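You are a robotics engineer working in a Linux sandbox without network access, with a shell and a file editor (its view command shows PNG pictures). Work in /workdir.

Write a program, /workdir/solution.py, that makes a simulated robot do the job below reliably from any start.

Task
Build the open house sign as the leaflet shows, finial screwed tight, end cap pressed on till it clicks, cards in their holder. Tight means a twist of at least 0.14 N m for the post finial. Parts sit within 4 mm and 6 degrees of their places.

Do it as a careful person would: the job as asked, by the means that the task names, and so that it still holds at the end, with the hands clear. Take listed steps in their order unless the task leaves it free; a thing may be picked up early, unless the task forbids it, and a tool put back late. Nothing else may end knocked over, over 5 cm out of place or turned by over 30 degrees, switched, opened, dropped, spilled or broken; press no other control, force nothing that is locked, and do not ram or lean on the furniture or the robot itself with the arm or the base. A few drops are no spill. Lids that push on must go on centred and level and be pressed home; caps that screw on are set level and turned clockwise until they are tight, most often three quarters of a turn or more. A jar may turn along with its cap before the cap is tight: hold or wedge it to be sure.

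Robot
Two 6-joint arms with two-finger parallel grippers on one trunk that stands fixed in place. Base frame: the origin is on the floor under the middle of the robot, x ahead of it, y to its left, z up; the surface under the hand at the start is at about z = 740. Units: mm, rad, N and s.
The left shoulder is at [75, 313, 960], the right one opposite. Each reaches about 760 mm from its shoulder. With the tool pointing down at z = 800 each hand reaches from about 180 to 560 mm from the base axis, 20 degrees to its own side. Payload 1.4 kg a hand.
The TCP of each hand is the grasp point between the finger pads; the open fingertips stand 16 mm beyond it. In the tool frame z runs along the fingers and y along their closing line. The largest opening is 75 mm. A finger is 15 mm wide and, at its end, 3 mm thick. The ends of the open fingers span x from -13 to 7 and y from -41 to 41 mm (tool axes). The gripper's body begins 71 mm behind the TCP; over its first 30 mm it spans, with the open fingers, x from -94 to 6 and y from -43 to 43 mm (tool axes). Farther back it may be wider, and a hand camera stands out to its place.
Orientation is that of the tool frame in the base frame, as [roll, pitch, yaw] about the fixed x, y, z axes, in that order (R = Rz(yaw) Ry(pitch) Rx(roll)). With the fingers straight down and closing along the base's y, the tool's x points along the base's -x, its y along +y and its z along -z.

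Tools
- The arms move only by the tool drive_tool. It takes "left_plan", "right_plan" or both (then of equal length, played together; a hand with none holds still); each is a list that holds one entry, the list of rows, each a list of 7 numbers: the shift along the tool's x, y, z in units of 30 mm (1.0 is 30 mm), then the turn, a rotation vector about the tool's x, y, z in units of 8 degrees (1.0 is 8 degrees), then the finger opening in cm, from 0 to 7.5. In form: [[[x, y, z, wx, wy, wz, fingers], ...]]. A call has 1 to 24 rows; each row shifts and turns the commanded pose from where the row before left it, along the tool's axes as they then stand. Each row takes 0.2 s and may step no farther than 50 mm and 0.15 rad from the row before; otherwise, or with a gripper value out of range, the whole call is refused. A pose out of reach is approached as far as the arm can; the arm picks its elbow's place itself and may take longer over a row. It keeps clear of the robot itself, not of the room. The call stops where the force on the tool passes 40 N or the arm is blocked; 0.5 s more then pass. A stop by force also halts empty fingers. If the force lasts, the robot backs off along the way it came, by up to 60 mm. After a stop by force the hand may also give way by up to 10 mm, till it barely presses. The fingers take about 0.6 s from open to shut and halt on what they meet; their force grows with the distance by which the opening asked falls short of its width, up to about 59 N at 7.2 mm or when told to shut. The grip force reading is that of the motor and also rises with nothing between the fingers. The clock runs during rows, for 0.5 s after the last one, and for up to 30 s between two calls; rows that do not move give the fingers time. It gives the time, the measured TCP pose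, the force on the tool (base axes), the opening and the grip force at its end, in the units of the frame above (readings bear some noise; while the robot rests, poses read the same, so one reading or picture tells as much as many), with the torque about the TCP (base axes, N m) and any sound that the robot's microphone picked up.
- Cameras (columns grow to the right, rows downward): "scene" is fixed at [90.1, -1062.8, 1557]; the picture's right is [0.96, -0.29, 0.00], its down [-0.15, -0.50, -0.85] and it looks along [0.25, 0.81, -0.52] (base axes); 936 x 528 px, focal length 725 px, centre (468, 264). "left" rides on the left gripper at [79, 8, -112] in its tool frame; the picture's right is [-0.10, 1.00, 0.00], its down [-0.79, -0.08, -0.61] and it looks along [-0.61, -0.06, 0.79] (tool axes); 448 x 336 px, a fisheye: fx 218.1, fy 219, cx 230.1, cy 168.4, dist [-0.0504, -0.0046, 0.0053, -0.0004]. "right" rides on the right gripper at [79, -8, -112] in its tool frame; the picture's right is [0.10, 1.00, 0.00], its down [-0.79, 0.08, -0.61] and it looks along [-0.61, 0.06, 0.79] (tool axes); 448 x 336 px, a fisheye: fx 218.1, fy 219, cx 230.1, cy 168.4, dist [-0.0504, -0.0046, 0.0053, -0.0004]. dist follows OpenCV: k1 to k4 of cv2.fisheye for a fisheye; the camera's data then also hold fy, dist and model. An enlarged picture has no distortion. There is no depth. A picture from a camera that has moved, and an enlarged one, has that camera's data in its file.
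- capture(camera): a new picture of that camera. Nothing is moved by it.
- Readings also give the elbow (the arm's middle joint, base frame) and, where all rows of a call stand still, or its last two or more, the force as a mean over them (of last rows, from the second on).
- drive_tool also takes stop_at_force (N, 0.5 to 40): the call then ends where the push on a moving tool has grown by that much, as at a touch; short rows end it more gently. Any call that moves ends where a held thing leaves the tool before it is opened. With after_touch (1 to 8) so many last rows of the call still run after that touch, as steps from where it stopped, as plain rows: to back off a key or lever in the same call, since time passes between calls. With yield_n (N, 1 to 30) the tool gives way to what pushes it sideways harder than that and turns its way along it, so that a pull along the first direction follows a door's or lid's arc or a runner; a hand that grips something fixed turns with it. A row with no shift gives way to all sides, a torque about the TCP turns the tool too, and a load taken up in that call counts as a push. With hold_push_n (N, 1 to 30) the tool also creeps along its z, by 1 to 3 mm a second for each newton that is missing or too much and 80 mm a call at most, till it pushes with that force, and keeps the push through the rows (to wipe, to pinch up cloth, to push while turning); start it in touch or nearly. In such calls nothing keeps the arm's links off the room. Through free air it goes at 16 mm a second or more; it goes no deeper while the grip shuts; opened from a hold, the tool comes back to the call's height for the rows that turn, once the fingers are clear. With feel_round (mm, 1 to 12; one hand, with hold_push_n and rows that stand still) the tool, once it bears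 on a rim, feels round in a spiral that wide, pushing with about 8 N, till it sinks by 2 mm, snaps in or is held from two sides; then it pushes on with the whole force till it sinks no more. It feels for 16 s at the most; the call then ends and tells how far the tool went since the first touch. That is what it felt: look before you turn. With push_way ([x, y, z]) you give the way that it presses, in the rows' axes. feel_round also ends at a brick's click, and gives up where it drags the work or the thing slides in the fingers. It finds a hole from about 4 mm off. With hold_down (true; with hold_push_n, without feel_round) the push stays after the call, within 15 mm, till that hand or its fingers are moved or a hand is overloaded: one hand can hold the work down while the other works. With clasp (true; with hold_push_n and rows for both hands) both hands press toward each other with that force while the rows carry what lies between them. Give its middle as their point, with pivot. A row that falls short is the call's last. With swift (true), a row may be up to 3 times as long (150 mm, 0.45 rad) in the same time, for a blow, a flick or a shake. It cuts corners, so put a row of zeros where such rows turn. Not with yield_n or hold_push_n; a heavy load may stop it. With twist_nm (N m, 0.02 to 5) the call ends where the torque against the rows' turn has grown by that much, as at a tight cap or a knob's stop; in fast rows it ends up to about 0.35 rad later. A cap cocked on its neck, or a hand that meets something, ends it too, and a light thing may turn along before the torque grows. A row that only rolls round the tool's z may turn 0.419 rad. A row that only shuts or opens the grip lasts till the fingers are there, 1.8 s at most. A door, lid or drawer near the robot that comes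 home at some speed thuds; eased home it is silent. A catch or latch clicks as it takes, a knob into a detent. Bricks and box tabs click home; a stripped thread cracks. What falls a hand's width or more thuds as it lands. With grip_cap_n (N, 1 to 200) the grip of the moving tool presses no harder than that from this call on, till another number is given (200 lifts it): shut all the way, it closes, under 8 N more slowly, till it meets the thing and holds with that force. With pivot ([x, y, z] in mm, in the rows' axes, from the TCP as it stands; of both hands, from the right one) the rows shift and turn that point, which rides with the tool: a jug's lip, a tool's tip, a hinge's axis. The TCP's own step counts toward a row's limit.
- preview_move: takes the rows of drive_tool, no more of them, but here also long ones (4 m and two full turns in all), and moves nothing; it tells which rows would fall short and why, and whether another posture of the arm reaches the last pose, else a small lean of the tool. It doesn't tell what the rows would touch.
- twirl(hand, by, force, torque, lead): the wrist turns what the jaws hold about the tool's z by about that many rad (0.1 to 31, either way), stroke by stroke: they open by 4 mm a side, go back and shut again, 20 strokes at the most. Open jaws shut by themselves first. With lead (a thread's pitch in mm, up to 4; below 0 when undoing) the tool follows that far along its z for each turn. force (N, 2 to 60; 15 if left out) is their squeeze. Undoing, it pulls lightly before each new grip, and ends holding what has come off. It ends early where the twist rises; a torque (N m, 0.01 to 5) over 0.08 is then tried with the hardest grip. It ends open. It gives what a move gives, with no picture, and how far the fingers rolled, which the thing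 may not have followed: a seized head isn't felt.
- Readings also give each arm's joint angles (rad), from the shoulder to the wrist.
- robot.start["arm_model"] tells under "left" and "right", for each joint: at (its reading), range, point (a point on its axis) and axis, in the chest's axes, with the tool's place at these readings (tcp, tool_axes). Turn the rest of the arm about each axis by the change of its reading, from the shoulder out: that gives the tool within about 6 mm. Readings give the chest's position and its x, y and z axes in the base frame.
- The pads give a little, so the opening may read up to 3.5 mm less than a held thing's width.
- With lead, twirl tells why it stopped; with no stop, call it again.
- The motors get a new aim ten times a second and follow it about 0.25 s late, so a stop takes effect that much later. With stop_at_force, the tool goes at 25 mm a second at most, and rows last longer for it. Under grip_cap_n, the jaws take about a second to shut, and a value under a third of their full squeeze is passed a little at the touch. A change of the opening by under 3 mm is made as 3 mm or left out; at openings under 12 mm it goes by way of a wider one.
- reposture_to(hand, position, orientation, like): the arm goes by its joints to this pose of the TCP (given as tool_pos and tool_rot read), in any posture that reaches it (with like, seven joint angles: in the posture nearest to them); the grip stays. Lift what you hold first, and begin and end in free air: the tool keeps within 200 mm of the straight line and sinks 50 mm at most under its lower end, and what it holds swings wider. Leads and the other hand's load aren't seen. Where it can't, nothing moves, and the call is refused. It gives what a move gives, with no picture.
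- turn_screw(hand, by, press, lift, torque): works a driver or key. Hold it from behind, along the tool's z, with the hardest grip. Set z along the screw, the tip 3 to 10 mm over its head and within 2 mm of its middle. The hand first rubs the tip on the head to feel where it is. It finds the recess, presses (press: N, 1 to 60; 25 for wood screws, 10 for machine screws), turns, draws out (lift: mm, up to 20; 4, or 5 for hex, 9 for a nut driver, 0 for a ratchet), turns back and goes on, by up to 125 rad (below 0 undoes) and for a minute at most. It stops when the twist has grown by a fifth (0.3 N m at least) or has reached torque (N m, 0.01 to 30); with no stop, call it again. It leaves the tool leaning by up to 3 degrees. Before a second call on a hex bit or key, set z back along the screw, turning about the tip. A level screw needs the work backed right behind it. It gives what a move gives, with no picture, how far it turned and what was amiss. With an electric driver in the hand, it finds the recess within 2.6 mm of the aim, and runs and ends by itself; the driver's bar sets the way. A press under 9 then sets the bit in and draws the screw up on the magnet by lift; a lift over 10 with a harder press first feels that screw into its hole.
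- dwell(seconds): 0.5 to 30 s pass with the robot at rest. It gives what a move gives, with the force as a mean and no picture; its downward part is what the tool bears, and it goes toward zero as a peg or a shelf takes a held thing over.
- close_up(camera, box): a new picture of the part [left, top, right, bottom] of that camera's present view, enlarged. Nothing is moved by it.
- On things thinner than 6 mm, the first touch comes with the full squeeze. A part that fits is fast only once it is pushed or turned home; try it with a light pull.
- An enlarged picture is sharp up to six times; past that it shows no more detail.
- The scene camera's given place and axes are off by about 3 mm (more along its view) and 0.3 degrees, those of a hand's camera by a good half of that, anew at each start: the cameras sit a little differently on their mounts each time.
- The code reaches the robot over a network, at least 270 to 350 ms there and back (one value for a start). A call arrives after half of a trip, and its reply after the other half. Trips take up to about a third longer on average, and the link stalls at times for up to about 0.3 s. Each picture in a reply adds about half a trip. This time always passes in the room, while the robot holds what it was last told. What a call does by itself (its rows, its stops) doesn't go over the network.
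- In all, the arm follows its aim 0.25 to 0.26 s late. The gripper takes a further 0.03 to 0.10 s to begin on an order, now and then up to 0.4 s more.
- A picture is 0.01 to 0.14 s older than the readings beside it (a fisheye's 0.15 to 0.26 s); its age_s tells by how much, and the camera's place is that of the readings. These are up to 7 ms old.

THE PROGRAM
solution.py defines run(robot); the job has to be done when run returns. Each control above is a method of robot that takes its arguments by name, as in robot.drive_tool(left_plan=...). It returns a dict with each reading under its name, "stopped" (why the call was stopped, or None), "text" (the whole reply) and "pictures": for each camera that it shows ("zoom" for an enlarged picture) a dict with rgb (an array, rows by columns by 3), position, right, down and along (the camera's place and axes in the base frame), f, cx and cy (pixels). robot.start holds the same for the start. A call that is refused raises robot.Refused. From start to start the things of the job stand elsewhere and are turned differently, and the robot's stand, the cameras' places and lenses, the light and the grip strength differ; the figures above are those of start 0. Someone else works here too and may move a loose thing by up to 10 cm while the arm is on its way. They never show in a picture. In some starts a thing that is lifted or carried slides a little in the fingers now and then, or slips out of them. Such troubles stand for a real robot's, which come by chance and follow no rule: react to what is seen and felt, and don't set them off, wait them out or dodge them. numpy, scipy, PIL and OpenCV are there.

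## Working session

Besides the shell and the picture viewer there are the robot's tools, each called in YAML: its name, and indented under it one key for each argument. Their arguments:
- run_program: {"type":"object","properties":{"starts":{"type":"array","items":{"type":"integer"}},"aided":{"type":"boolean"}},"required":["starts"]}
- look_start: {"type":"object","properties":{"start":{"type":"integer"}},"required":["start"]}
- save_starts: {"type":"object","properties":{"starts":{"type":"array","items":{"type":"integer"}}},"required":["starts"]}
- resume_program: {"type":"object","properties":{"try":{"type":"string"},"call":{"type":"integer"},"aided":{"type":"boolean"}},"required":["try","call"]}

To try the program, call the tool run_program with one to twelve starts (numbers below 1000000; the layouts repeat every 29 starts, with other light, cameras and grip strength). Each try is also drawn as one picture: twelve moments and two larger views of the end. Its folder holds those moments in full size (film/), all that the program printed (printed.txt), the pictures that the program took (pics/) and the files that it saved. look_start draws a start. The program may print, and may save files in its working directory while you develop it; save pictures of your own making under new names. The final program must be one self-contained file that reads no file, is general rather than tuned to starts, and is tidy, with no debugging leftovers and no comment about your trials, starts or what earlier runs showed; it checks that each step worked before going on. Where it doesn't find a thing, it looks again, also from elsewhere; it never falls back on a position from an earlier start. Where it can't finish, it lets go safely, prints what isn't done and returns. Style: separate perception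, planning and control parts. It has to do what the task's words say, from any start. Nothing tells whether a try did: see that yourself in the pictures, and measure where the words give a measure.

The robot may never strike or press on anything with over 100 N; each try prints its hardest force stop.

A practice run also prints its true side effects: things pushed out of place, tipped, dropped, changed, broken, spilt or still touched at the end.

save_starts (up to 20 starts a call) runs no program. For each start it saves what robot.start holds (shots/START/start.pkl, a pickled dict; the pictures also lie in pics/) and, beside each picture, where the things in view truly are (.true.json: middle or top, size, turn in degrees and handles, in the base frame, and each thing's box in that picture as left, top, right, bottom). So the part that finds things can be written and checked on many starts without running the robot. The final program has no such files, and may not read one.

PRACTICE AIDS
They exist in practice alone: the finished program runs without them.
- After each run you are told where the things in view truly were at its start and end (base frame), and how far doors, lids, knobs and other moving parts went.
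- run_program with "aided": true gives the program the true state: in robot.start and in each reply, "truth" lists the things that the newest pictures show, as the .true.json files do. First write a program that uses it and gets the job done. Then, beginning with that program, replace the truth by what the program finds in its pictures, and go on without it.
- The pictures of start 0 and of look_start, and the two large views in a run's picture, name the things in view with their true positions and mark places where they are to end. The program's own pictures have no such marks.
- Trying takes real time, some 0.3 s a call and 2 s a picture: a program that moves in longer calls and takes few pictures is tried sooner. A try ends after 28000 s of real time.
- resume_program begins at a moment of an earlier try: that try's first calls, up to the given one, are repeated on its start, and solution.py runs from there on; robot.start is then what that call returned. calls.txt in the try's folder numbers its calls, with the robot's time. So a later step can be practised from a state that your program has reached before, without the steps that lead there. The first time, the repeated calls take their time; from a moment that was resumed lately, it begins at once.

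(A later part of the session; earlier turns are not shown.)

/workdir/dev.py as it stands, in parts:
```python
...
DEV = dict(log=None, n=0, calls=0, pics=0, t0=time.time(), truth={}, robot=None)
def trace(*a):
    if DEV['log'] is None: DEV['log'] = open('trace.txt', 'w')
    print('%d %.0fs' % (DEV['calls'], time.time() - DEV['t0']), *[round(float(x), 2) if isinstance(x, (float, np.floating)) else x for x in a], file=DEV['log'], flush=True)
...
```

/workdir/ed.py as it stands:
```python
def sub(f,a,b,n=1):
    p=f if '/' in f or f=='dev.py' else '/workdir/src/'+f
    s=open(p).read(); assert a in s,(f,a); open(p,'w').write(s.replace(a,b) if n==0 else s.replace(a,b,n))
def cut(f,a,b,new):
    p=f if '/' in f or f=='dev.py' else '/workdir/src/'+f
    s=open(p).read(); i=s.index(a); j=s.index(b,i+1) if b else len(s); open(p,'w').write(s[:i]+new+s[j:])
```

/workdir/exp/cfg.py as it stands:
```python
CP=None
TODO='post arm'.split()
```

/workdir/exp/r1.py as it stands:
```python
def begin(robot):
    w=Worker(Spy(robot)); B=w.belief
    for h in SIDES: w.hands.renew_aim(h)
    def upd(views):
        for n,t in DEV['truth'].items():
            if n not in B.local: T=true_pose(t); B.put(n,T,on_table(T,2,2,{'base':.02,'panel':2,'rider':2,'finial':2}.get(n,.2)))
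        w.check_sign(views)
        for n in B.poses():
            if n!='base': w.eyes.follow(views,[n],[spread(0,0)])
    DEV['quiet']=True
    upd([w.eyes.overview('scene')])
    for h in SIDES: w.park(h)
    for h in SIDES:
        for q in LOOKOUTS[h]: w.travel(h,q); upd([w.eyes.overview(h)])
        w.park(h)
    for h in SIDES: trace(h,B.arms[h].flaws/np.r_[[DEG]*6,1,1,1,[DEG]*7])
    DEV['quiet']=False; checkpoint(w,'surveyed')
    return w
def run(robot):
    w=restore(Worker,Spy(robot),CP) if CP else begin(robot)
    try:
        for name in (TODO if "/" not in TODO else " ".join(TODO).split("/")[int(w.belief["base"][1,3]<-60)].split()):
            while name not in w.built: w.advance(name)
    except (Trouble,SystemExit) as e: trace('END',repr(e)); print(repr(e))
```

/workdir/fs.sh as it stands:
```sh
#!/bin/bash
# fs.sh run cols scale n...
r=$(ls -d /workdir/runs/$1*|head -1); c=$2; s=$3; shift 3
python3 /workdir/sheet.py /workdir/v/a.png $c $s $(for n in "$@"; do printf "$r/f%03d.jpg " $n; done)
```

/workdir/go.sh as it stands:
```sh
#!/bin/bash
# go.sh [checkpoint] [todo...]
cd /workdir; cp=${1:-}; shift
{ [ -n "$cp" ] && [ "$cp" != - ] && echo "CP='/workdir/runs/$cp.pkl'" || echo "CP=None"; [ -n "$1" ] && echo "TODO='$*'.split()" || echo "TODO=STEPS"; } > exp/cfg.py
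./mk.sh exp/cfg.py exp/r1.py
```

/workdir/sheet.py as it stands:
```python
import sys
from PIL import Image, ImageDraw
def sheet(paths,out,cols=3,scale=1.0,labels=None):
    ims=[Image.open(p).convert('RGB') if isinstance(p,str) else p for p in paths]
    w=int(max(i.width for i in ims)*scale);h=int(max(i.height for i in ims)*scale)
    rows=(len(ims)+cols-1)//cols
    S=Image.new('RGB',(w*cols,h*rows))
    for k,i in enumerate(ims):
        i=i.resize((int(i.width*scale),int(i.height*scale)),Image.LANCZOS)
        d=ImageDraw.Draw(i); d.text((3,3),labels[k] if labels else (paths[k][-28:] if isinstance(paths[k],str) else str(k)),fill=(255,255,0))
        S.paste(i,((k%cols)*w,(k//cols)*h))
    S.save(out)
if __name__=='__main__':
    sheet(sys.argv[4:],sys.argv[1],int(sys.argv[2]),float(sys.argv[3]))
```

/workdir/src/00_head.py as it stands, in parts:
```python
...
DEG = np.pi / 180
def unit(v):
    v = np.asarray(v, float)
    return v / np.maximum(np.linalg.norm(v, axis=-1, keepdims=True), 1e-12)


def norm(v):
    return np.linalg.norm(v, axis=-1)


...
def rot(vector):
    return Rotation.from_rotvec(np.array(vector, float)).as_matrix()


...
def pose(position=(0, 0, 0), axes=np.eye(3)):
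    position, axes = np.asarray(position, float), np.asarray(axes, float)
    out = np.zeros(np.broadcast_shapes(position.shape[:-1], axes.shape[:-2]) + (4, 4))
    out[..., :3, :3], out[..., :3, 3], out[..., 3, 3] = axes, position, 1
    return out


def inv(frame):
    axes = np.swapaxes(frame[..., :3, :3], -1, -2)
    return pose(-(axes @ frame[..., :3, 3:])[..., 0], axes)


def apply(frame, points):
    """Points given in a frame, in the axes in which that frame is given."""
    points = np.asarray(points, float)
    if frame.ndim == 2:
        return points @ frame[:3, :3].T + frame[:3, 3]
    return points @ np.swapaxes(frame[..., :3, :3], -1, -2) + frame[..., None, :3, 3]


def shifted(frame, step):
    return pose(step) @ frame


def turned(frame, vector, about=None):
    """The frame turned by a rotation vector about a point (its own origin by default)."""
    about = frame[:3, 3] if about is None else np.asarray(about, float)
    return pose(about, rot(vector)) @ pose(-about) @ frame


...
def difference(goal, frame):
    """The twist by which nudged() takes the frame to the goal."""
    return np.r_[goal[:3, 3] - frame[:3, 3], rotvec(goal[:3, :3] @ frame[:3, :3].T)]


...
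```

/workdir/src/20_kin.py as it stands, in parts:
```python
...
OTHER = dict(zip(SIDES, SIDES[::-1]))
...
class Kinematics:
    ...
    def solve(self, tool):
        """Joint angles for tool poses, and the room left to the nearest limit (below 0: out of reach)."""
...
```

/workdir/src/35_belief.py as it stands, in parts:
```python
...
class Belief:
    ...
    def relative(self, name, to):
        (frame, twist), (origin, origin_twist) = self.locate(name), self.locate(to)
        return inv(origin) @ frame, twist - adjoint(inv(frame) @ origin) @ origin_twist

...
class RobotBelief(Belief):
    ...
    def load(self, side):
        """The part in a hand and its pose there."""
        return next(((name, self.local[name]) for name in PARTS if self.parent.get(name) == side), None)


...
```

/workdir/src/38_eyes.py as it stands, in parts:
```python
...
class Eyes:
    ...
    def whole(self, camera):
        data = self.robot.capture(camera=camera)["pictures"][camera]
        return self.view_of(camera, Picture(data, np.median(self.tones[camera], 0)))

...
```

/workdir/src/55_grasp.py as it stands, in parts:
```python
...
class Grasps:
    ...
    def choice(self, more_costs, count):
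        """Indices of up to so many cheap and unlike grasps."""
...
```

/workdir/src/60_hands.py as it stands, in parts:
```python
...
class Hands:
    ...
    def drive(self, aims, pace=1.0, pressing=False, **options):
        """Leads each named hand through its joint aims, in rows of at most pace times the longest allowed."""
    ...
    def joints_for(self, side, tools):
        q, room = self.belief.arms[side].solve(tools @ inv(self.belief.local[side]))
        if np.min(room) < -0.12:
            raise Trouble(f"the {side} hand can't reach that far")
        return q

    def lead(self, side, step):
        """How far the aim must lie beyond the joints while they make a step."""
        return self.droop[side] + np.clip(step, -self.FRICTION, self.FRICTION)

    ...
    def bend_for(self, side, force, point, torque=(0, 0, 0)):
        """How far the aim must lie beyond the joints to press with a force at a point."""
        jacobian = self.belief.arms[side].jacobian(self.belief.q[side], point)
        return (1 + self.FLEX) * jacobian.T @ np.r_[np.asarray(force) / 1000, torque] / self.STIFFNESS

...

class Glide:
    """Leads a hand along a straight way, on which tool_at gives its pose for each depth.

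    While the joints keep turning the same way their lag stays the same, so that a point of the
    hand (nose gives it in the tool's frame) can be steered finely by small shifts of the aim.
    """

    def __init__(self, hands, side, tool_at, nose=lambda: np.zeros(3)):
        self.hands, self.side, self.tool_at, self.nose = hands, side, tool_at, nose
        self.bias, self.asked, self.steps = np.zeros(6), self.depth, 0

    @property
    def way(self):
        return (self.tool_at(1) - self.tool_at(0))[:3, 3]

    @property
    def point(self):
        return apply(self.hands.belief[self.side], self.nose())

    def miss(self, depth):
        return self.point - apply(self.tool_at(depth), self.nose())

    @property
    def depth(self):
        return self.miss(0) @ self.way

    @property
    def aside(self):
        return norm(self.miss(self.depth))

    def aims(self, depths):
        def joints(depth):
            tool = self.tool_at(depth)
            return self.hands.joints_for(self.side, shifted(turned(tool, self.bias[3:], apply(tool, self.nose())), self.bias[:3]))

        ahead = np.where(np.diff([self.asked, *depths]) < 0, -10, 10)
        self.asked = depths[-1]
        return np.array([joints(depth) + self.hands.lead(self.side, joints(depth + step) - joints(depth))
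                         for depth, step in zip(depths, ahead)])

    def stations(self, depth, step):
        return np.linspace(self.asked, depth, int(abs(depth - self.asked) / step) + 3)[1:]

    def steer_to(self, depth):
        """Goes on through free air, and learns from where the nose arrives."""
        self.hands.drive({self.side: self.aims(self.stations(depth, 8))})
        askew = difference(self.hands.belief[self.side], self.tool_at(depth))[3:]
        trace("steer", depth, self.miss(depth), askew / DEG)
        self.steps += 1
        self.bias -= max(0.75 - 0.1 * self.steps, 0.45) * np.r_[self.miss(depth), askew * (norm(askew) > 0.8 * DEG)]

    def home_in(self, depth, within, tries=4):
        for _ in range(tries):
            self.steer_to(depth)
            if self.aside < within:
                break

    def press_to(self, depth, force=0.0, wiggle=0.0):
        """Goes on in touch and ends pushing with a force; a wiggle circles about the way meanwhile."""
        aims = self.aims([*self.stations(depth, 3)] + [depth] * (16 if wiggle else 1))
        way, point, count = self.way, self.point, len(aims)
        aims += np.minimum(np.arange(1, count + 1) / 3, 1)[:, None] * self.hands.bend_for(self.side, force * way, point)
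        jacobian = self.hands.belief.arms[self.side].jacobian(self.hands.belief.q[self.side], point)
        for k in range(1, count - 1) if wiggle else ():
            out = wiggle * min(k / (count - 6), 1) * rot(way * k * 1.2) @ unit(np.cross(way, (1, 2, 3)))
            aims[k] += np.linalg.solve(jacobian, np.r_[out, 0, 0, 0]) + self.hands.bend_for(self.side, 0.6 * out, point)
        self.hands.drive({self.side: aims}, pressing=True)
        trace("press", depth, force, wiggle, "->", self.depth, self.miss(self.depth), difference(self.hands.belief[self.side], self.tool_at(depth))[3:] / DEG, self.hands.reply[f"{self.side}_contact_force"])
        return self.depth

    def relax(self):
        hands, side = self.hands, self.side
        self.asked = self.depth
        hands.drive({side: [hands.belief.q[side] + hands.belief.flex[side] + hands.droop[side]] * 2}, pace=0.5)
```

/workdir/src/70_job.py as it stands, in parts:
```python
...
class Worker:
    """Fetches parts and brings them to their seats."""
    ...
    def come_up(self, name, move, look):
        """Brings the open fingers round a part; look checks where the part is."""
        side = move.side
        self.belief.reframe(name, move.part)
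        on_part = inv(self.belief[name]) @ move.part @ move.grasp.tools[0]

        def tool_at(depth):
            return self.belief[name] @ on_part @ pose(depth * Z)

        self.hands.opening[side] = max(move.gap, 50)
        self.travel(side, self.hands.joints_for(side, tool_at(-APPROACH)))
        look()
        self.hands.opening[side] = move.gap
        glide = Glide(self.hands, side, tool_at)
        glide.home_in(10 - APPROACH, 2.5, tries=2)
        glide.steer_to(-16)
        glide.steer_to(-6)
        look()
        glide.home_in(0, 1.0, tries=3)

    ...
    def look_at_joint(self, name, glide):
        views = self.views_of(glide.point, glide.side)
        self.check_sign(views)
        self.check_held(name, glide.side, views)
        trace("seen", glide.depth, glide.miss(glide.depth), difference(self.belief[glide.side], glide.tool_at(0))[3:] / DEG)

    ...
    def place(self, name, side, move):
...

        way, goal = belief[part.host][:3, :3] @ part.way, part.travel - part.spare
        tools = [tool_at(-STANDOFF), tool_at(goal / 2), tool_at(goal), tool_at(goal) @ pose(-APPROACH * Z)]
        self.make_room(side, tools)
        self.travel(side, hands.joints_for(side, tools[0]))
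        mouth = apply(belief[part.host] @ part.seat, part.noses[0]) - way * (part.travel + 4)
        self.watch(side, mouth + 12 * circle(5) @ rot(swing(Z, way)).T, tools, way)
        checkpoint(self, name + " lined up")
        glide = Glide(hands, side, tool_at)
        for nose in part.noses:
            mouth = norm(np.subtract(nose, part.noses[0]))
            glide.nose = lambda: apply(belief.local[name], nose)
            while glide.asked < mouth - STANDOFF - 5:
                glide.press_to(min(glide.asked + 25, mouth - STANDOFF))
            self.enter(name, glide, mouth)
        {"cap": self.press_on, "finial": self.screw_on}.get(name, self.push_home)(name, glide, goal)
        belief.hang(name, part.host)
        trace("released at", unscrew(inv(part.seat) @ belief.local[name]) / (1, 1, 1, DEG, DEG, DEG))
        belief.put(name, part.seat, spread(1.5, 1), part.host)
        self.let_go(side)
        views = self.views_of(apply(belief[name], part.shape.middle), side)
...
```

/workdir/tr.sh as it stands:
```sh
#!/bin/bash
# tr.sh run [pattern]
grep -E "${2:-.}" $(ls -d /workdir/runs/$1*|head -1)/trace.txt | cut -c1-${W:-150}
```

View /workdir/start0/pics/000_scene.png

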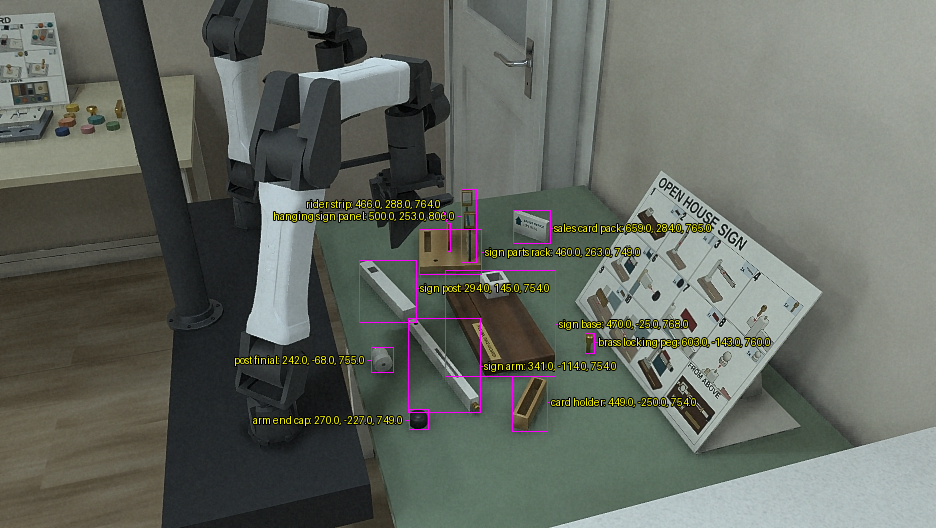

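```bash
cd /workdir && ls runs | tail -12; ls runs/025*; ./tr.sh 025_start1 'TRIAL|seen' | head -60; cat shots/1/pics/*scene.true.json | python3 -c "
import json,sys
d=json.load(sys.stdin)
for t in (d if isinstance(d,list) else d.get('things',d)): print(t)"
```

```text
018_start2
019_start0
020_start0
021_start0
022_start0
023_start0
024_start0
024_start1
025_start0
025_start1
025_start2
025_start4
runs/025_start0:
calls.txt
cp_19.pkl
f002.jpg
film
film.png
pics
printed.txt
solution.py
trace.txt

runs/025_start1:
calls.txt
cp_109.pkl
cp_111.pkl
cp_19.pkl
cp_33.pkl
cp_36.pkl
cp_95.pkl
f001.jpg
f002.jpg
f003.jpg
f004.jpg
f006.jpg
f008.jpg
f010.jpg
f012.jpg
f014.jpg
f016.jpg
f018.jpg
f020.jpg
f022.jpg
f024.jpg
f026.jpg
f028.jpg
f030.jpg
f032.jpg
f034.jpg
f036.jpg
f038.jpg
f040.jpg
f042.jpg
f044.jpg
f046.jpg
f048.jpg
f050.jpg
f052.jpg
f054.jpg
f056.jpg
f058.jpg
f060.jpg
f062.jpg
f064.jpg
f066.jpg
f068.jpg
f070.jpg
f072.jpg
f074.jpg
f076.jpg
f078.jpg
film
film.png
pics
printed.txt
solution.py
trace.txt

runs/025_start2:
calls.txt
cp_19.pkl
cp_35.pkl
cp_37.pkl
f002.jpg
f004.jpg
f006.jpg
f008.jpg
f010.jpg
f012.jpg
f014.jpg
f016.jpg
f018.jpg
f020.jpg
f022.jpg
f024.jpg
f026.jpg
f028.jpg
f030.jpg
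f032.jpg
f034.jpg
f036.jpg
f038.jpg
f040.jpg
f042.jpg
f044.jpg
f046.jpg
f048.jpg
f050.jpg
f052.jpg
f054.jpg
f056.jpg
film
film.png
pics
printed.txt
solution.py
trace.txt

runs/025_start4:
calls.txt
cp_19.pkl
cp_34.pkl
cp_36.pkl
f002.jpg
f004.jpg
f006.jpg
f008.jpg
f010.jpg
f012.jpg
f014.jpg
f016.jpg
f018.jpg
f020.jpg
f022.jpg
f024.jpg
f026.jpg
f028.jpg
f030.jpg
f032.jpg
f034.jpg
f036.jpg
f038.jpg
f040.jpg
f042.jpg
f044.jpg
f046.jpg
f048.jpg
f050.jpg
f052.jpg
f054.jpg
f056.jpg
film
film.png
pics
printed.txt
solution.py
trace.txt
40 59s seen -10.47 [-2.66  7.57 -0.  ] [1.1  0.47 0.69]
46 65s seen -3.8 [-0.08  0.57 -0.  ] [-0.13  0.14  0.01]
57 85s seen 0.17 [-2.06 -0.94  0.  ] [-0.33  0.46 -0.73]
63 92s seen -12.24 [-0.36 -1.85  0.  ] [-0.57 -0.09 -0.63]
69 99s seen -3.92 [-1.38 -0.23  0.  ] [-0.25  0.13 -0.23]
83 131s seen 42.01 [ 0.17 -0.38  0.  ] [ 0.13 -0.3  -0.29]
87 141s seen 44.21 [-0.   -0.34  0.  ] [-0.16  0.18 -0.11]
116 181s seen -15.15 [-0.23 -0.    0.98] [ 0.24 -1.24 -0.23]
122 194s TRIAL arm 0 [ 1.5   0.   -0.88] 1.74 1.39 3.52 true 2.0
129 206s seen -6.15 [-1.49 -0.   -1.02] [ 0.53  0.26 -0.24]
135 223s TRIAL arm 1 [-1.26 -0.   -3.48] 3.7 3.75 4.63 true 2.0
142 235s seen -7.69 [-0.93 -0.    0.9 ] [ 0.38 -0.09 -0.12]
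148 252s TRIAL arm 2 [-1.34 -0.    1.41] 1.95 3.4 5.87 true 2.0
155 263s seen -9.53 [-2.31 -0.   -0.47] [ 0.12  0.09 -0.32]
161 282s TRIAL arm 3 [-1.47 -0.   -2.82] 3.18 7.3 13.47 true 10.0
168 294s seen -7.38 [-1.22 -0.   -1.47] [ 0.04  0.15 -0.18]
174 310s TRIAL arm 4 [ 0.48 -0.   -1.92] 1.98 2.9 3.35 true 1.0
180 320s seen -8.51 [-0.2  -0.    0.35] [ 0.01  0.   -0.31]
186 332s TRIAL arm 0 [-1.46 -0.   -0.46] 1.53 2.29 4.29 true 1.0
192 341s seen -8.17 [0.25 0.   0.26] [-0.16  0.03 -0.24]
198 357s TRIAL arm 1 [-2.31 -0.01 -0.98] 2.51 4.11 4.23 true 2.0
205 368s seen -10.08 [-0.51  0.01  0.81] [ 0.04  0.51 -0.09]
211 385s TRIAL arm 2 [2.36 0.04 3.96] 4.61 2.96 4.2 true 2.0
217 395s seen -7.8 [-0.61 -0.   -1.77] [-0.63  0.02 -0.45]
223 414s TRIAL arm 3 [-0.23 -0.   -0.36] 0.42 5.05 6.48 true 3.0
229 423s seen -8.63 [-0.19 -0.   -0.68] [-0.07 -0.07 -0.24]
235 441s TRIAL arm 4 [ 0.1  -0.   -2.92] 2.92 4.78 6.27 true 3.0
241 451s seen -8.22 [0.04 0.   0.22] [-0.15  0.34 -0.39]
247 462s TRIAL arm 0 [1.25 0.   0.96] 1.57 1.91 5.0 true 1.0
253 472s seen -9.78 [ 0.4  -0.   -1.47] [-0.67  0.22 -0.53]
259 489s TRIAL arm 1 [-1.65 -0.    0.15] 1.66 3.44 4.71 true 2.0
265 499s seen -9.96 [-0.27  0.    0.81] [-0.84  0.05 -0.14]
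271 519s TRIAL arm 2 [-0.17 -0.   -3.17] 3.17 4.42 5.67 true 3.0
277 530s seen -7.78 [2.21 0.01 2.3 ] [ 0.39  0.41 -0.52]
283 550s TRIAL arm 3 [-0.74 -0.    0.35] 0.82 3.36 5.0 true 3.0
289 560s seen -9.67 [-0.24 -0.   -0.13] [-0.31  0.21 -0.44]
295 580s TRIAL arm 4 [-1.47 -0.01 -1.89] 2.4 3.97 5.95 true 3.0
301 590s seen -7.55 [0.6  0.   2.14] [-0.08  0.11 -0.25]
307 602s TRIAL arm 0 [-0.27 -0.   -0.97] 1.0 1.92 5.8 true 3.0
313 612s seen -9.33 [-1.01 -0.    0.11] [-0.19  0.25 -0.49]
319 630s TRIAL arm 1 [-1.61 -0.01 -2.8 ] 3.23 3.3 5.89 true 3.0
325 641s seen -9.15 [-0.06  0.    2.09] [ 0.06  0.29 -0.19]
331 661s TRIAL arm 2 [ 0.76 -0.   -1.06] 1.31 4.55 5.76 true 2.0
337 671s seen -8.59 [0.47 0.   0.68] [-0.09  0.27 -0.64]
343 689s TRIAL arm 3 [0.97 0.   0.78] 1.25 3.75 5.85 true 3.0
349 700s seen -9.09 [-0.2  0.   0.9] [-0.19  0.12 -0.33]
355 718s TRIAL arm 4 [-0.81 -0.    0.13] 0.82 3.32 5.24 true 1.0
362 730s seen -10.94 [-0.75 -0.   -1.86] [-0.78  0.47 -0.32]
368 742s TRIAL arm 0 [0.62 0.   0.48] 0.79 3.49 6.32 true 3.0
374 753s seen -7.93 [0.69 0.   1.12] [-0.14  0.14 -0.43]
380 770s TRIAL arm 1 [ 0.3  -0.   -2.27] 2.29 4.78 5.86 true 2.0
386 781s seen -9.67 [-0.05 -0.   -0.41] [ 0.29 -0.1  -0.29]
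392 801s TRIAL arm 2 [-0.57 -0.   -1.29] 1.41 4.34 6.38 true 3.0
398 811s seen -9.77 [0.28 0.   0.82] [-0.2  -0.07 -0.41]
404 830s TRIAL arm 3 [-0.58 -0.   -1.91] 2.0 4.78 6.42 true 3.0
410 841s seen -9.05 [0.18 0.   0.52] [ 0.08  0.17 -0.16]
416 860s TRIAL arm 4 [-0.78 -0.   -0.05] 0.78 3.44 5.67 true 3.0
{'name': 'sign post', 'centre': [395.0, 77.0, 754.0], 'size': [28.0, 28.0, 211.0], 'yaw': -85.0, 'tilt': 90, 'foot_top_z': [740.0, 768.0], 'box': [323, 166, 371, 232]}
{'name': 'sign arm', 'centre': [326.0, -295.0, 754.0], 'size': [28.0, 16.0, 252.0], 'yaw': -92.0, 'tilt': 90, 'foot_top_z': [740.0, 768.0], 'box': [338, 278, 387, 403]}
{'name': 'brass locking peg', 'centre': [332.0, -122.0, 760.0], 'size': [16.0, 16.0, 40.0], 'yaw': 149.0, 'tilt': 0, 'foot_top_z': [740.0, 780.0], 'box': [332, 253, 343, 273]}
{'name': 'hanging sign panel', 'centre': [607.0, 99.0, 806.0], 'size': [130.0, 25.0, 123.0], 'yaw': -83.0, 'tilt': 0, 'foot_top_z': [744.0, 867.0], 'box': [422, 104, 460, 181]}
{'name': 'rider strip', 'centre': [562.0, 120.0, 764.0], 'size': [84.0, 5.0, 32.0], 'yaw': -83.0, 'tilt': 0, 'foot_top_z': [748.0, 780.0], 'box': [408, 146, 429, 175]}
{'name': 'card holder', 'centre': [390.0, -526.0, 754.0], 'size': [98.0, 26.0, 28.0], 'yaw': 82.0, 'tilt': 0, 'foot_top_z': [740.0, 768.0], 'box': [439, 408, 475, 487]}
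{'name': 'sales card pack', 'centre': [607.0, -115.0, 765.0], 'size': [89.0, 13.0, 51.0], 'yaw': 46.0, 'tilt': 0, 'foot_top_z': [740.0, 791.0], 'box': [471, 196, 495, 246]}
{'name': 'arm end cap', 'centre': [449.0, -359.0, 749.0], 'size': [30.0, 30.0, 19.0], 'yaw': 95.0, 'tilt': 0, 'foot_top_z': [740.0, 759.0], 'box': [442, 336, 462, 357]}
{'name': 'post finial', 'centre': [558.0, -358.0, 755.0], 'size': [32.0, 32.0, 42.0], 'yaw': 155.0, 'tilt': 94, 'foot_top_z': [738.0, 773.0], 'box': [503, 312, 530, 332]}
{'name': 'sign base', 'centre': [470.0, -175.0, 768.0], 'size': [260.0, 130.0, 56.0], 'yaw': -90.0, 'tilt': 0, 'foot_top_z': [740.0, 796.0], 'box': [368, 205, 489, 331]}
{'name': 'sign parts rack', 'centre': [565.0, 94.0, 749.0], 'size': [160.0, 130.0, 18.0], 'yaw': -83.0, 'tilt': 0, 'foot_top_z': [740.0, 758.0], 'box': [388, 147, 471, 207]}
```

```bash
cd /workdir && ./tr.sh 025_start1 'fit#' | sed -n 20,50p; ./fs.sh 025_start1 1 0.8 34 66; grep -h -E "PLACED|released" runs/02*/trace.txt | head -30
```

```text
87 141s fit#20 post exp 209 found 0.46 moved 0.4mm 0.2deg
95 149s fit#21 base exp 338 found 0.80 moved 3.6mm 0.5deg
95 149s fit#22 post exp 504 found 0.65 moved 0.4mm 0.3deg
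98 153s fit#23 base+ exp 234 found 0.65 moved 3.0mm 0.3deg
98 154s fit#24 arm exp 191 found 0.73 moved 0.6mm 0.1deg
103 157s fit#25 base+ exp 245 found 0.67 moved 0.9mm 0.1deg
103 157s fit#26 arm exp 153 found 0.56 moved 0.2mm 0.0deg
109 165s fit#27 base+ exp 382 found 0.73 moved 0.8mm 0.1deg
109 165s fit#28 arm exp 198 found 0.66 moved 0.4mm 0.6deg
116 180s fit#29 base+ exp 656 found 0.78 moved 0.9mm 0.3deg
116 180s fit#30 arm exp 359 found 0.73 moved 1.0mm 1.5deg
129 206s fit#31 base+ exp 649 found 0.76 moved 2.3mm 0.3deg
129 206s fit#32 arm exp 370 found 0.71 moved 0.3mm 0.4deg
142 235s fit#33 base+ exp 654 found 0.75 moved 1.6mm 0.2deg
142 235s fit#34 arm exp 374 found 0.71 moved 0.2mm 0.2deg
155 262s fit#35 base+ exp 658 found 0.75 moved 1.5mm 0.1deg
155 262s fit#36 arm exp 362 found 0.70 moved 0.1mm 0.1deg
168 294s fit#37 base+ exp 661 found 0.76 moved 1.0mm 0.1deg
168 294s fit#38 arm exp 375 found 0.71 moved 0.1mm 0.2deg
180 320s fit#39 base+ exp 583 found 0.75 moved 0.9mm 0.1deg
180 320s fit#40 arm exp 352 found 0.71 moved 0.2mm 0.3deg
192 340s fit#41 base+ exp 583 found 0.75 moved 1.2mm 0.1deg
192 341s fit#42 arm exp 356 found 0.69 moved 0.3mm 0.2deg
205 367s fit#43 base+ exp 657 found 0.76 moved 0.7mm 0.0deg
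205 367s fit#44 arm exp 369 found 0.70 moved 0.1mm 0.2deg
217 395s fit#45 base+ exp 584 found 0.75 moved 1.0mm 0.1deg
217 395s fit#46 arm exp 362 found 0.69 moved 0.1mm 0.2deg
229 423s fit#47 base+ exp 581 found 0.75 moved 0.4mm 0.1deg
229 423s fit#48 arm exp 358 found 0.70 moved 0.3mm 0.3deg
241 451s fit#49 base+ exp 583 found 0.74 moved 1.2mm 0.1deg
241 451s fit#50 arm exp 358 found 0.70 moved 0.2mm 0.1deg
60 86s released at [ 0.21 -0.35  0.97  0.27  0.41 -0.18]
66 91s PLACED post True [ 0.26  0.09  0.11 -0.09 -0.01  0.73]
113 166s released at [ 0.61  0.2  -0.43  0.03  0.66 -0.03]
119 171s PLACED arm True [ 0.5   0.12 -0.47 -0.2   0.94  0.47]
64 107s released at [-1.74 -0.66 -0.34 -0.46  0.54 -0.05]
71 113s PLACED post True [ 0.05 -0.22 -0.23 -0.05 -0.01 -0.33]
134 223s released at [-0.43  0.82  1.5   0.29  0.27 -0.32]
140 229s PLACED arm True [ 0.88  0.09 -0.24  0.6   1.35  0.04]
88 143s released at [-1.76  0.09 -0.38 -0.33  0.09  0.15]
95 149s PLACED post True [-0.22  0.    0.07 -0.06  0.12 -0.12]
```

View /workdir/v/a.png

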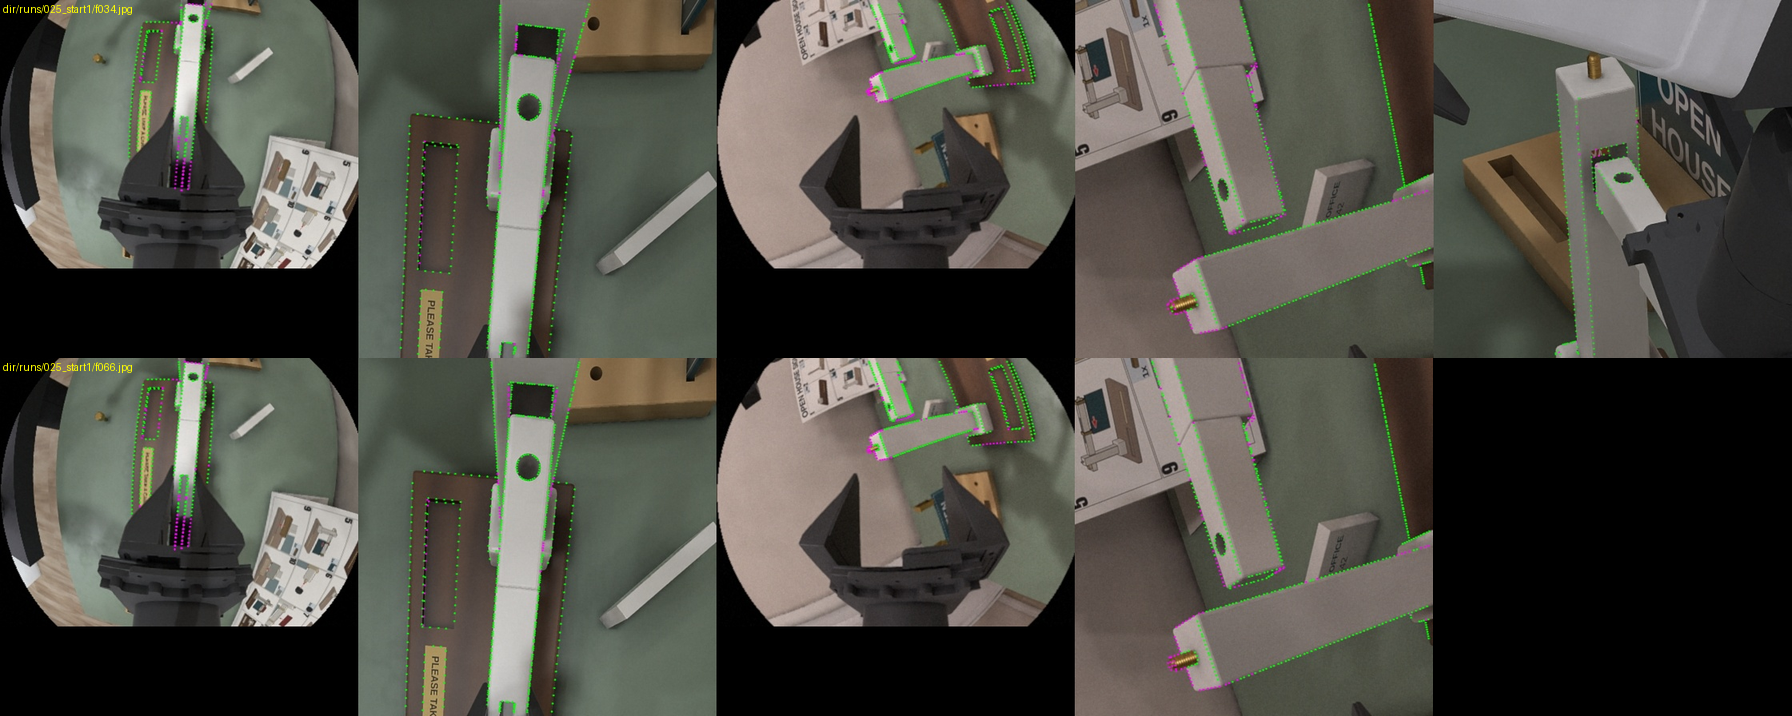

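```bash
cd /workdir && cat > /tmp/e.py <<'EOF'
from ed import *
cut('60_hands.py','class Glide:',None,'''class Glide:
    """Leads a hand, or the part in it, along a straight way, on which pose_at gives its pose for each depth.

    While the joints keep turning the same way their lag stays the same, so that one of its points,
    the nose, can be steered finely by small shifts of the aim.
    """

    INSET = 1.8  # a leading corner is set this far inside the mouth

    def __init__(self, hands, side, name, pose_at):
        self.hands, self.belief, self.side, self.name, self.pose_at = hands, hands.belief, side, name, pose_at
        self.nose, self.askew, self.bias, self.steps = np.zeros(3), pose(), np.zeros(6), 0
        self.asked = self.depth

    @property
    def way(self):
        return (self.pose_at(1) - self.pose_at(0))[:3, 3]

    @property
    def point(self):
        return apply(self.belief[self.name], self.nose)

    def miss(self, depth):
        return self.point - apply(self.pose_at(depth) @ self.askew, self.nose)

    @property
    def depth(self):
        return self.miss(0) @ self.way

    @property
    def aside(self):
        return norm(self.miss(self.depth))

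    def joints(self, depth, askew):
        wanted = self.pose_at(depth) @ askew
        wanted = shifted(turned(wanted, self.bias[3:], apply(wanted, self.nose)), self.bias[:3])
        return self.hands.joints_for(self.side, wanted @ self.belief.relative(self.side, self.name)[0])

    def aims(self, depths):
        ahead = np.where(np.diff([self.asked, *depths]) < 0, -10, 10)
        here, there = (np.array([self.joints(depth, self.askew) for depth in each]) for each in (depths, depths + ahead))
        self.asked = depths[-1]
        return here + self.hands.lead(self.side, there - here)

    def stations(self, depth, step):
        return np.linspace(self.asked, depth, int(abs(depth - self.asked) / step) + 3)[1:]

    def steer_to(self, depth):
        """Goes on through free air, and learns from where the nose arrives."""
        self.hands.drive({self.side: self.aims(self.stations(depth, 8))})
        turn = difference(self.belief[self.name], self.pose_at(depth) @ self.askew)[3:]
        trace("steer", depth, self.miss(depth), turn / DEG)
        self.steps += 1
        self.bias -= max(0.75 - 0.1 * self.steps, 0.45) * np.r_[self.miss(depth), turn * (norm(turn) > 0.6 * DEG)]

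    def home_in(self, depth, within, tries=4):
        for _ in range(tries):
            self.steer_to(depth)
            if self.aside < within:
                break

    def press_to(self, depth, force=0.0, wiggle=0.0):
        """Goes on in touch and ends pushing with a force; a wiggle circles about the way meanwhile."""
        aims = self.aims(np.r_[self.stations(depth, 3), [depth] * (16 if wiggle else 1)])
        way, point, count = self.way, self.point, len(aims)
        aims += np.minimum(np.arange(1, count + 1) / 3, 1)[:, None] * self.hands.bend_for(self.side, force * way, point)
        jacobian = self.belief.arms[self.side].jacobian(self.belief.q[self.side], point)
        for k in range(1, count - 1) if wiggle else ():
            out = wiggle * min(k / (count - 6), 1) * rot(way * k * 1.2) @ unit(np.cross(way, (1, 2, 3)))
            aims[k] += np.linalg.solve(jacobian, np.r_[out, 0, 0, 0]) + self.hands.bend_for(self.side, 0.6 * out, point)
        self.hands.drive({self.side: aims}, pressing=True)
        trace("press", depth, force, wiggle, "->", self.depth, self.miss(self.depth), difference(self.belief[self.name], self.pose_at(depth))[3:] / DEG, self.hands.reply[f"{self.side}_contact_force"])
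        return self.depth

    def lean(self, corner):
        """From now on the part leans, so that a corner (from the nose, in its own axes) leads and points into the mouth."""
        slopes = np.sign(corner) * np.clip(self.CATCH / np.maximum(2 * np.abs(corner), 1), 2 * DEG, 8 * DEG)
        tilt = np.cross(slopes, self.way @ self.pose_at(0)[:3, :3])
        self.askew = shifted(turned(pose(), tilt, self.nose + corner), -self.INSET * np.sign(corner))

    CATCH = 1.6

    def edge_in(self, corner, touch, depth, push=1.0, shove=1.5):
        """Sets the leading corner in, slides it into the mouth's corner, rights the part there and goes on to a depth."""
        leaning = shifted(self.askew, self.INSET * np.sign(corner))
        ahead, aside = (self.hands.bend_for(self.side, way, self.point)
                        for way in (self.way, self.pose_at(0)[:3, :3] @ np.sign(corner)))
        stages = ((touch, self.askew, push * ahead, 4), (touch, leaning, push * ahead + shove * aside, 7),
                  (touch + 1, pose(), 1.5 * push * ahead + 0.8 * shove * aside, 7), (depth, pose(), 2 * push * ahead, 5))
        aims, last = [self.hands.aim[self.side]], self.joints(self.asked, self.askew)
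        for self.asked, self.askew, bend, rows in stages:
            q = self.joints(self.asked, self.askew)
            aims += list(np.linspace(aims[-1], q + self.hands.lead(self.side, 2 * (q - last)) + bend, rows + 1)[1:])
            last = q
            if DEV.get("split"):
                self.hands.drive({self.side: aims[1:]}, pressing=True)
                aims = aims[-1:]
                trace("  stage", self.depth, self.miss(self.depth))
        self.hands.drive({self.side: aims}, pressing=True)
        trace("edge", corner, "->", self.depth, self.miss(self.depth))

    def relax(self):
        hands, side = self.hands, self.side
        self.asked = self.depth
        hands.drive({side: [self.belief.q[side] + self.belief.flex[side] + hands.droop[side]] * 2}, pace=0.5)


''')
J='70_job.py'
sub(J,"glide = Glide(self.hands, side, tool_at)\n        glide.home_in(10","glide = Glide(self.hands, side, side, tool_at)\n        glide.home_in(10")
sub(J,"glide = Glide(self.hands, side, tool_at)\n        for depth","glide = Glide(self.hands, side, side, tool_at)\n        for depth")
sub(J,"difference(self.belief[glide.side], glide.tool_at(0))","difference(self.belief[name], glide.pose_at(0))")
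sub(J,'''        def tool_at(depth):
            return belief[part.host] @ shifted(part.seat, (depth - part.travel) * part.way + part.lift * Z) @ inv(belief.local[name])
''','''        def part_at(depth):
            return belief[part.host] @ shifted(part.seat, (depth - part.travel) * part.way + part.lift * Z)

        def tool_at(depth):
            return part_at(depth) @ inv(belief.local[name])
''')
sub(J,'''        glide = Glide(hands, side, tool_at)
        for nose in part.noses:
            mouth = norm(np.subtract(nose, part.noses[0]))
            glide.nose = lambda: apply(belief.local[name], nose)
''','''        glide = Glide(hands, side, name, part_at)
        for glide.nose in np.array(part.noses, float):
            mouth = norm(glide.nose - part.noses[0])
''')
EOF
python3 /tmp/e.py 2>&1 || PYTHONPATH=/workdir python3 /tmp/e.py
cat > exp/r4.py <<'EOF'
def enter(self,name,glide,mouth):
    R=np.random.default_rng()
    S=[(1.6,1,1.5),(2.6,1,1.5),(1.6,2,2),(1.6,.5,.8)]
    n=5 if name=='post' else 12
    for k in range(n+4):
        DEV['split']=k<4
        c=np.array((14,14,0) if name=='post' else (0,8,-11))*(R.choice((-1,1),3) if name=='post' else (1,(-1)**(k//4),1 if k<8 else -1))
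        glide.CATCH,push,shove=S[k%4]; glide.lean(c)
        glide.steer_to(-9)
        if k%2==0: self.look_at_joint(name,glide)
        glide.steer_to(-6); glide.steer_to(-4); glide.steer_to(-2); off=glide.miss(glide.depth)
        glide.edge_in(c,2 if name=='post' else 3.5,10,push,shove)
        self.eyes.whole(OTHER[glide.side]); T=DEV['truth']
        d=901.5-T['post']['centre'][2] if name=='post' else T['arm']['centre'][1]-(T['base']['centre'][1]+85)+140
        trace('TRIAL',name,k%4,glide.pose_at(0)[:3,:3]@c,off,glide.depth,'true',d,T['base']['centre'],T['base']['yaw'])
        if k>=n-1 and d>6: return
        glide.relax(); self.hands.drive({glide.side:glide.aims(glide.stations(-12,3))})
    raise SystemExit
Worker.enter=enter
EOF
./go.sh - post arm; ./mk.sh exp/cfg.py exp/r1.py exp/r4.py
```

```text
(no output)
```

run_program:
  starts: [1,2,4,5]
  aided: true

```text
start 1: the program ran to its end; ended at 231 s after 144 calls; force stops 0; side effects: sign post is still touched; picture: runs/026_start1/film.png
truly, at the start (base frame, mm): sign post middle [395.0, 77.0, 754.0], turned -85.0 degrees; sign arm middle [326.0, -295.0, 754.0], turned -92.0 degrees; brass locking peg middle [332.0, -122.0, 760.0], turned 149.0 degrees; hanging sign panel middle [607.0, 99.0, 806.0], turned -83.0 degrees; rider strip middle [562.0, 120.0, 764.0], turned -83.0 degrees; card holder middle [390.0, -526.0, 754.0], turned 82.0 degrees; sales card pack middle [607.0, -115.0, 765.0], turned 46.0 degrees; arm end cap middle [449.0, -359.0, 749.0], turned 95.0 degrees; post finial middle [558.0, -358.0, 755.0], turned 155.0 degrees; sign base middle [470.0, -175.0, 768.0], turned -90.0 degrees; sign parts rack middle [565.0, 94.0, 749.0], turned -83.0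 degrees
truly, at the end (base frame, mm): sign post middle [493.0, -92.0, 916.0], turned 90.0 degrees; sign arm middle [326.0, -295.0, 754.0], turned -92.0 degrees; brass locking peg middle [332.0, -122.0, 760.0], turned 149.0 degrees; hanging sign panel middle [607.0, 99.0, 806.0], turned -83.0 degrees; rider strip middle [562.0, 120.0, 764.0], turned -83.0 degrees; card holder middle [390.0, -526.0, 754.0], turned 82.0 degrees; sales card pack middle [607.0, -115.0, 765.0], turned 46.0 degrees; arm end cap middle [449.0, -359.0, 749.0], turned 95.0 degrees; post finial middle [558.0, -358.0, 755.0], turned 155.0 degrees; sign base middle [470.0, -175.0, 768.0], turned -90.0 degrees; sign parts rack middle [565.0, 94.0, 749.0], turned -83.0 degrees
truly, parts that move: back door lever turns from 0 (shut) to 40 (open) degrees: -0 at the start, -0 to -0 on the way, -0 at the end
SystemExit()

start 2: the program ran to its end; ended at 194 s after 121 calls; force stops 0; side effects: sign post is still touched; picture: runs/026_start2/film.png
truly, at the start (base frame, mm): sign post middle [326.0, 30.0, 754.0], turned -89.0 degrees; sign arm middle [377.0, -297.0, 754.0], turned -92.0 degrees; brass locking peg middle [591.0, -171.0, 760.0], turned -18.0 degrees; hanging sign panel middle [498.0, 202.0, 806.0], turned -58.0 degrees; rider strip middle [448.0, 202.0, 764.0], turned -58.0 degrees; card holder middle [530.0, -337.0, 754.0], turned 94.0 degrees; sales card pack middle [286.0, -137.0, 765.0], turned -83.0 degrees; arm end cap middle [442.0, -439.0, 749.0], turned 175.0 degrees; post finial middle [295.0, -342.0, 755.0], turned -139.0 degrees; sign base middle [470.0, -125.0, 768.0], turned -90.0 degrees; sign parts rack middle [462.0, 180.0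, 749.0], turned -58.0 degrees
truly, at the end (base frame, mm): sign post middle [495.0, -41.0, 858.0], turned -90.0 degrees; sign arm middle [377.0, -297.0, 754.0], turned -92.0 degrees; brass locking peg middle [591.0, -171.0, 760.0], turned -18.0 degrees; hanging sign panel middle [498.0, 202.0, 806.0], turned -58.0 degrees; card holder middle [530.0, -337.0, 754.0], turned 94.0 degrees; sales card pack middle [286.0, -137.0, 765.0], turned -83.0 degrees; arm end cap middle [442.0, -439.0, 749.0], turned 175.0 degrees; post finial middle [295.0, -342.0, 755.0], turned -139.0 degrees; sign base middle [470.0, -125.0, 768.0], turned -90.0 degrees; sign parts rack middle [462.0, 180.0, 749.0], turned -58.0 degrees; sign leaflet middle [724.0, -353.0, 873.0], turned -90.0 degrees
truly, parts that move: back door lever turns from 0 (shut) to 40 (open) degrees: -0 at the start, -0 to -0 on the way, -0 at the end
Trouble("the post doesn't go home")

start 4: the program ran to its end; ended at 504 s after 317 calls; force stops 0; side effects: none; picture: runs/026_start4/film.png
truly, at the start (base frame, mm): sign post middle [293.0, 71.0, 754.0], turned -59.0 degrees; sign arm middle [339.0, -243.0, 754.0], turned -96.0 degrees; brass locking peg middle [634.0, -91.0, 760.0], turned -130.0 degrees; hanging sign panel middle [542.0, 219.0, 806.0], turned -82.0 degrees; rider strip middle [497.0, 238.0, 764.0], turned -82.0 degrees; card holder middle [269.0, -182.0, 754.0], turned -110.0 degrees; sales card pack middle [640.0, 17.0, 765.0], turned 137.0 degrees; arm end cap middle [401.0, -251.0, 749.0], turned 6.0 degrees; post finial middle [248.0, -82.0, 755.0], turned 154.0 degrees; sign base middle [470.0, -75.0, 768.0], turned -90.0 degrees; sign parts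 rack middle [501.0, 213.0, 749.0], turned -82.0 degrees
truly, at the end (base frame, mm): sign post middle [495.0, 9.0, 858.0], turned -90.0 degrees; sign arm middle [496.0, -76.0, 908.0], turned 91.0 degrees; brass locking peg middle [634.0, -91.0, 760.0], turned -130.0 degrees; hanging sign panel middle [542.0, 219.0, 806.0], turned -82.0 degrees; rider strip middle [497.0, 238.0, 764.0], turned -82.0 degrees; card holder middle [269.0, -182.0, 754.0], turned -110.0 degrees; sales card pack middle [640.0, 17.0, 765.0], turned 137.0 degrees; arm end cap middle [401.0, -251.0, 749.0], turned 6.0 degrees; post finial middle [248.0, -82.0, 755.0], turned 154.0 degrees; sign base middle [470.0, -75.0, 768.0], turned -90.0 degrees; sign parts rack middle [501.0, 213.0, 749.0], turned -82.0 degrees; sign leaflet middle [722.0, -349.0, 873.0], turned -96.0 degrees

start 5: the program ran to its end; ended at 375 s after 248 calls; force stops 0; side effects: sign arm is still touched; picture: runs/026_start5/film.png
truly, at the start (base frame, mm): sign post middle [327.0, 95.0, 754.0], turned -82.0 degrees; sign arm middle [386.0, -201.0, 754.0], turned -93.0 degrees; brass locking peg middle [321.0, 241.0, 760.0], turned -56.0 degrees; hanging sign panel middle [547.0, 242.0, 806.0], turned -87.0 degrees; rider strip middle [503.0, 265.0, 764.0], turned -87.0 degrees; card holder middle [567.0, -302.0, 754.0], turned 23.0 degrees; sales card pack middle [661.0, 243.0, 765.0], turned 174.0 degrees; arm end cap middle [450.0, -274.0, 749.0], turned -93.0 degrees; post finial middle [301.0, -283.0, 755.0], turned -136.0 degrees; sign parts rack middle [505.0, 239.0, 749.0], turned -87.0 degrees; sign base middle [520.0, -75.0, 768.0], turned -90.0 degrees
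truly, at the end (base frame, mm): sign post middle [545.0, 10.0, 857.0], turned 90.0 degrees; sign arm middle [543.0, -143.0, 909.0], turned 174.0 degrees; brass locking peg middle [321.0, 241.0, 760.0], turned -56.0 degrees; hanging sign panel middle [547.0, 242.0, 806.0], turned -87.0 degrees; rider strip middle [503.0, 265.0, 764.0], turned -87.0 degrees; card holder middle [567.0, -302.0, 754.0], turned 23.0 degrees; sales card pack middle [661.0, 243.0, 765.0], turned 174.0 degrees; arm end cap middle [450.0, -274.0, 749.0], turned -93.0 degrees; post finial middle [301.0, -283.0, 755.0], turned -136.0 degrees; sign base middle [520.0, -75.0, 768.0], turned -90.0 degrees; sign parts rack middle [505.0, 239.0, 749.0], turned -87.0 degrees; sign leaflet middle [750.0, -330.0, 873.0], turned -88.0 degrees
Trouble("the right hand can't reach that far")
```

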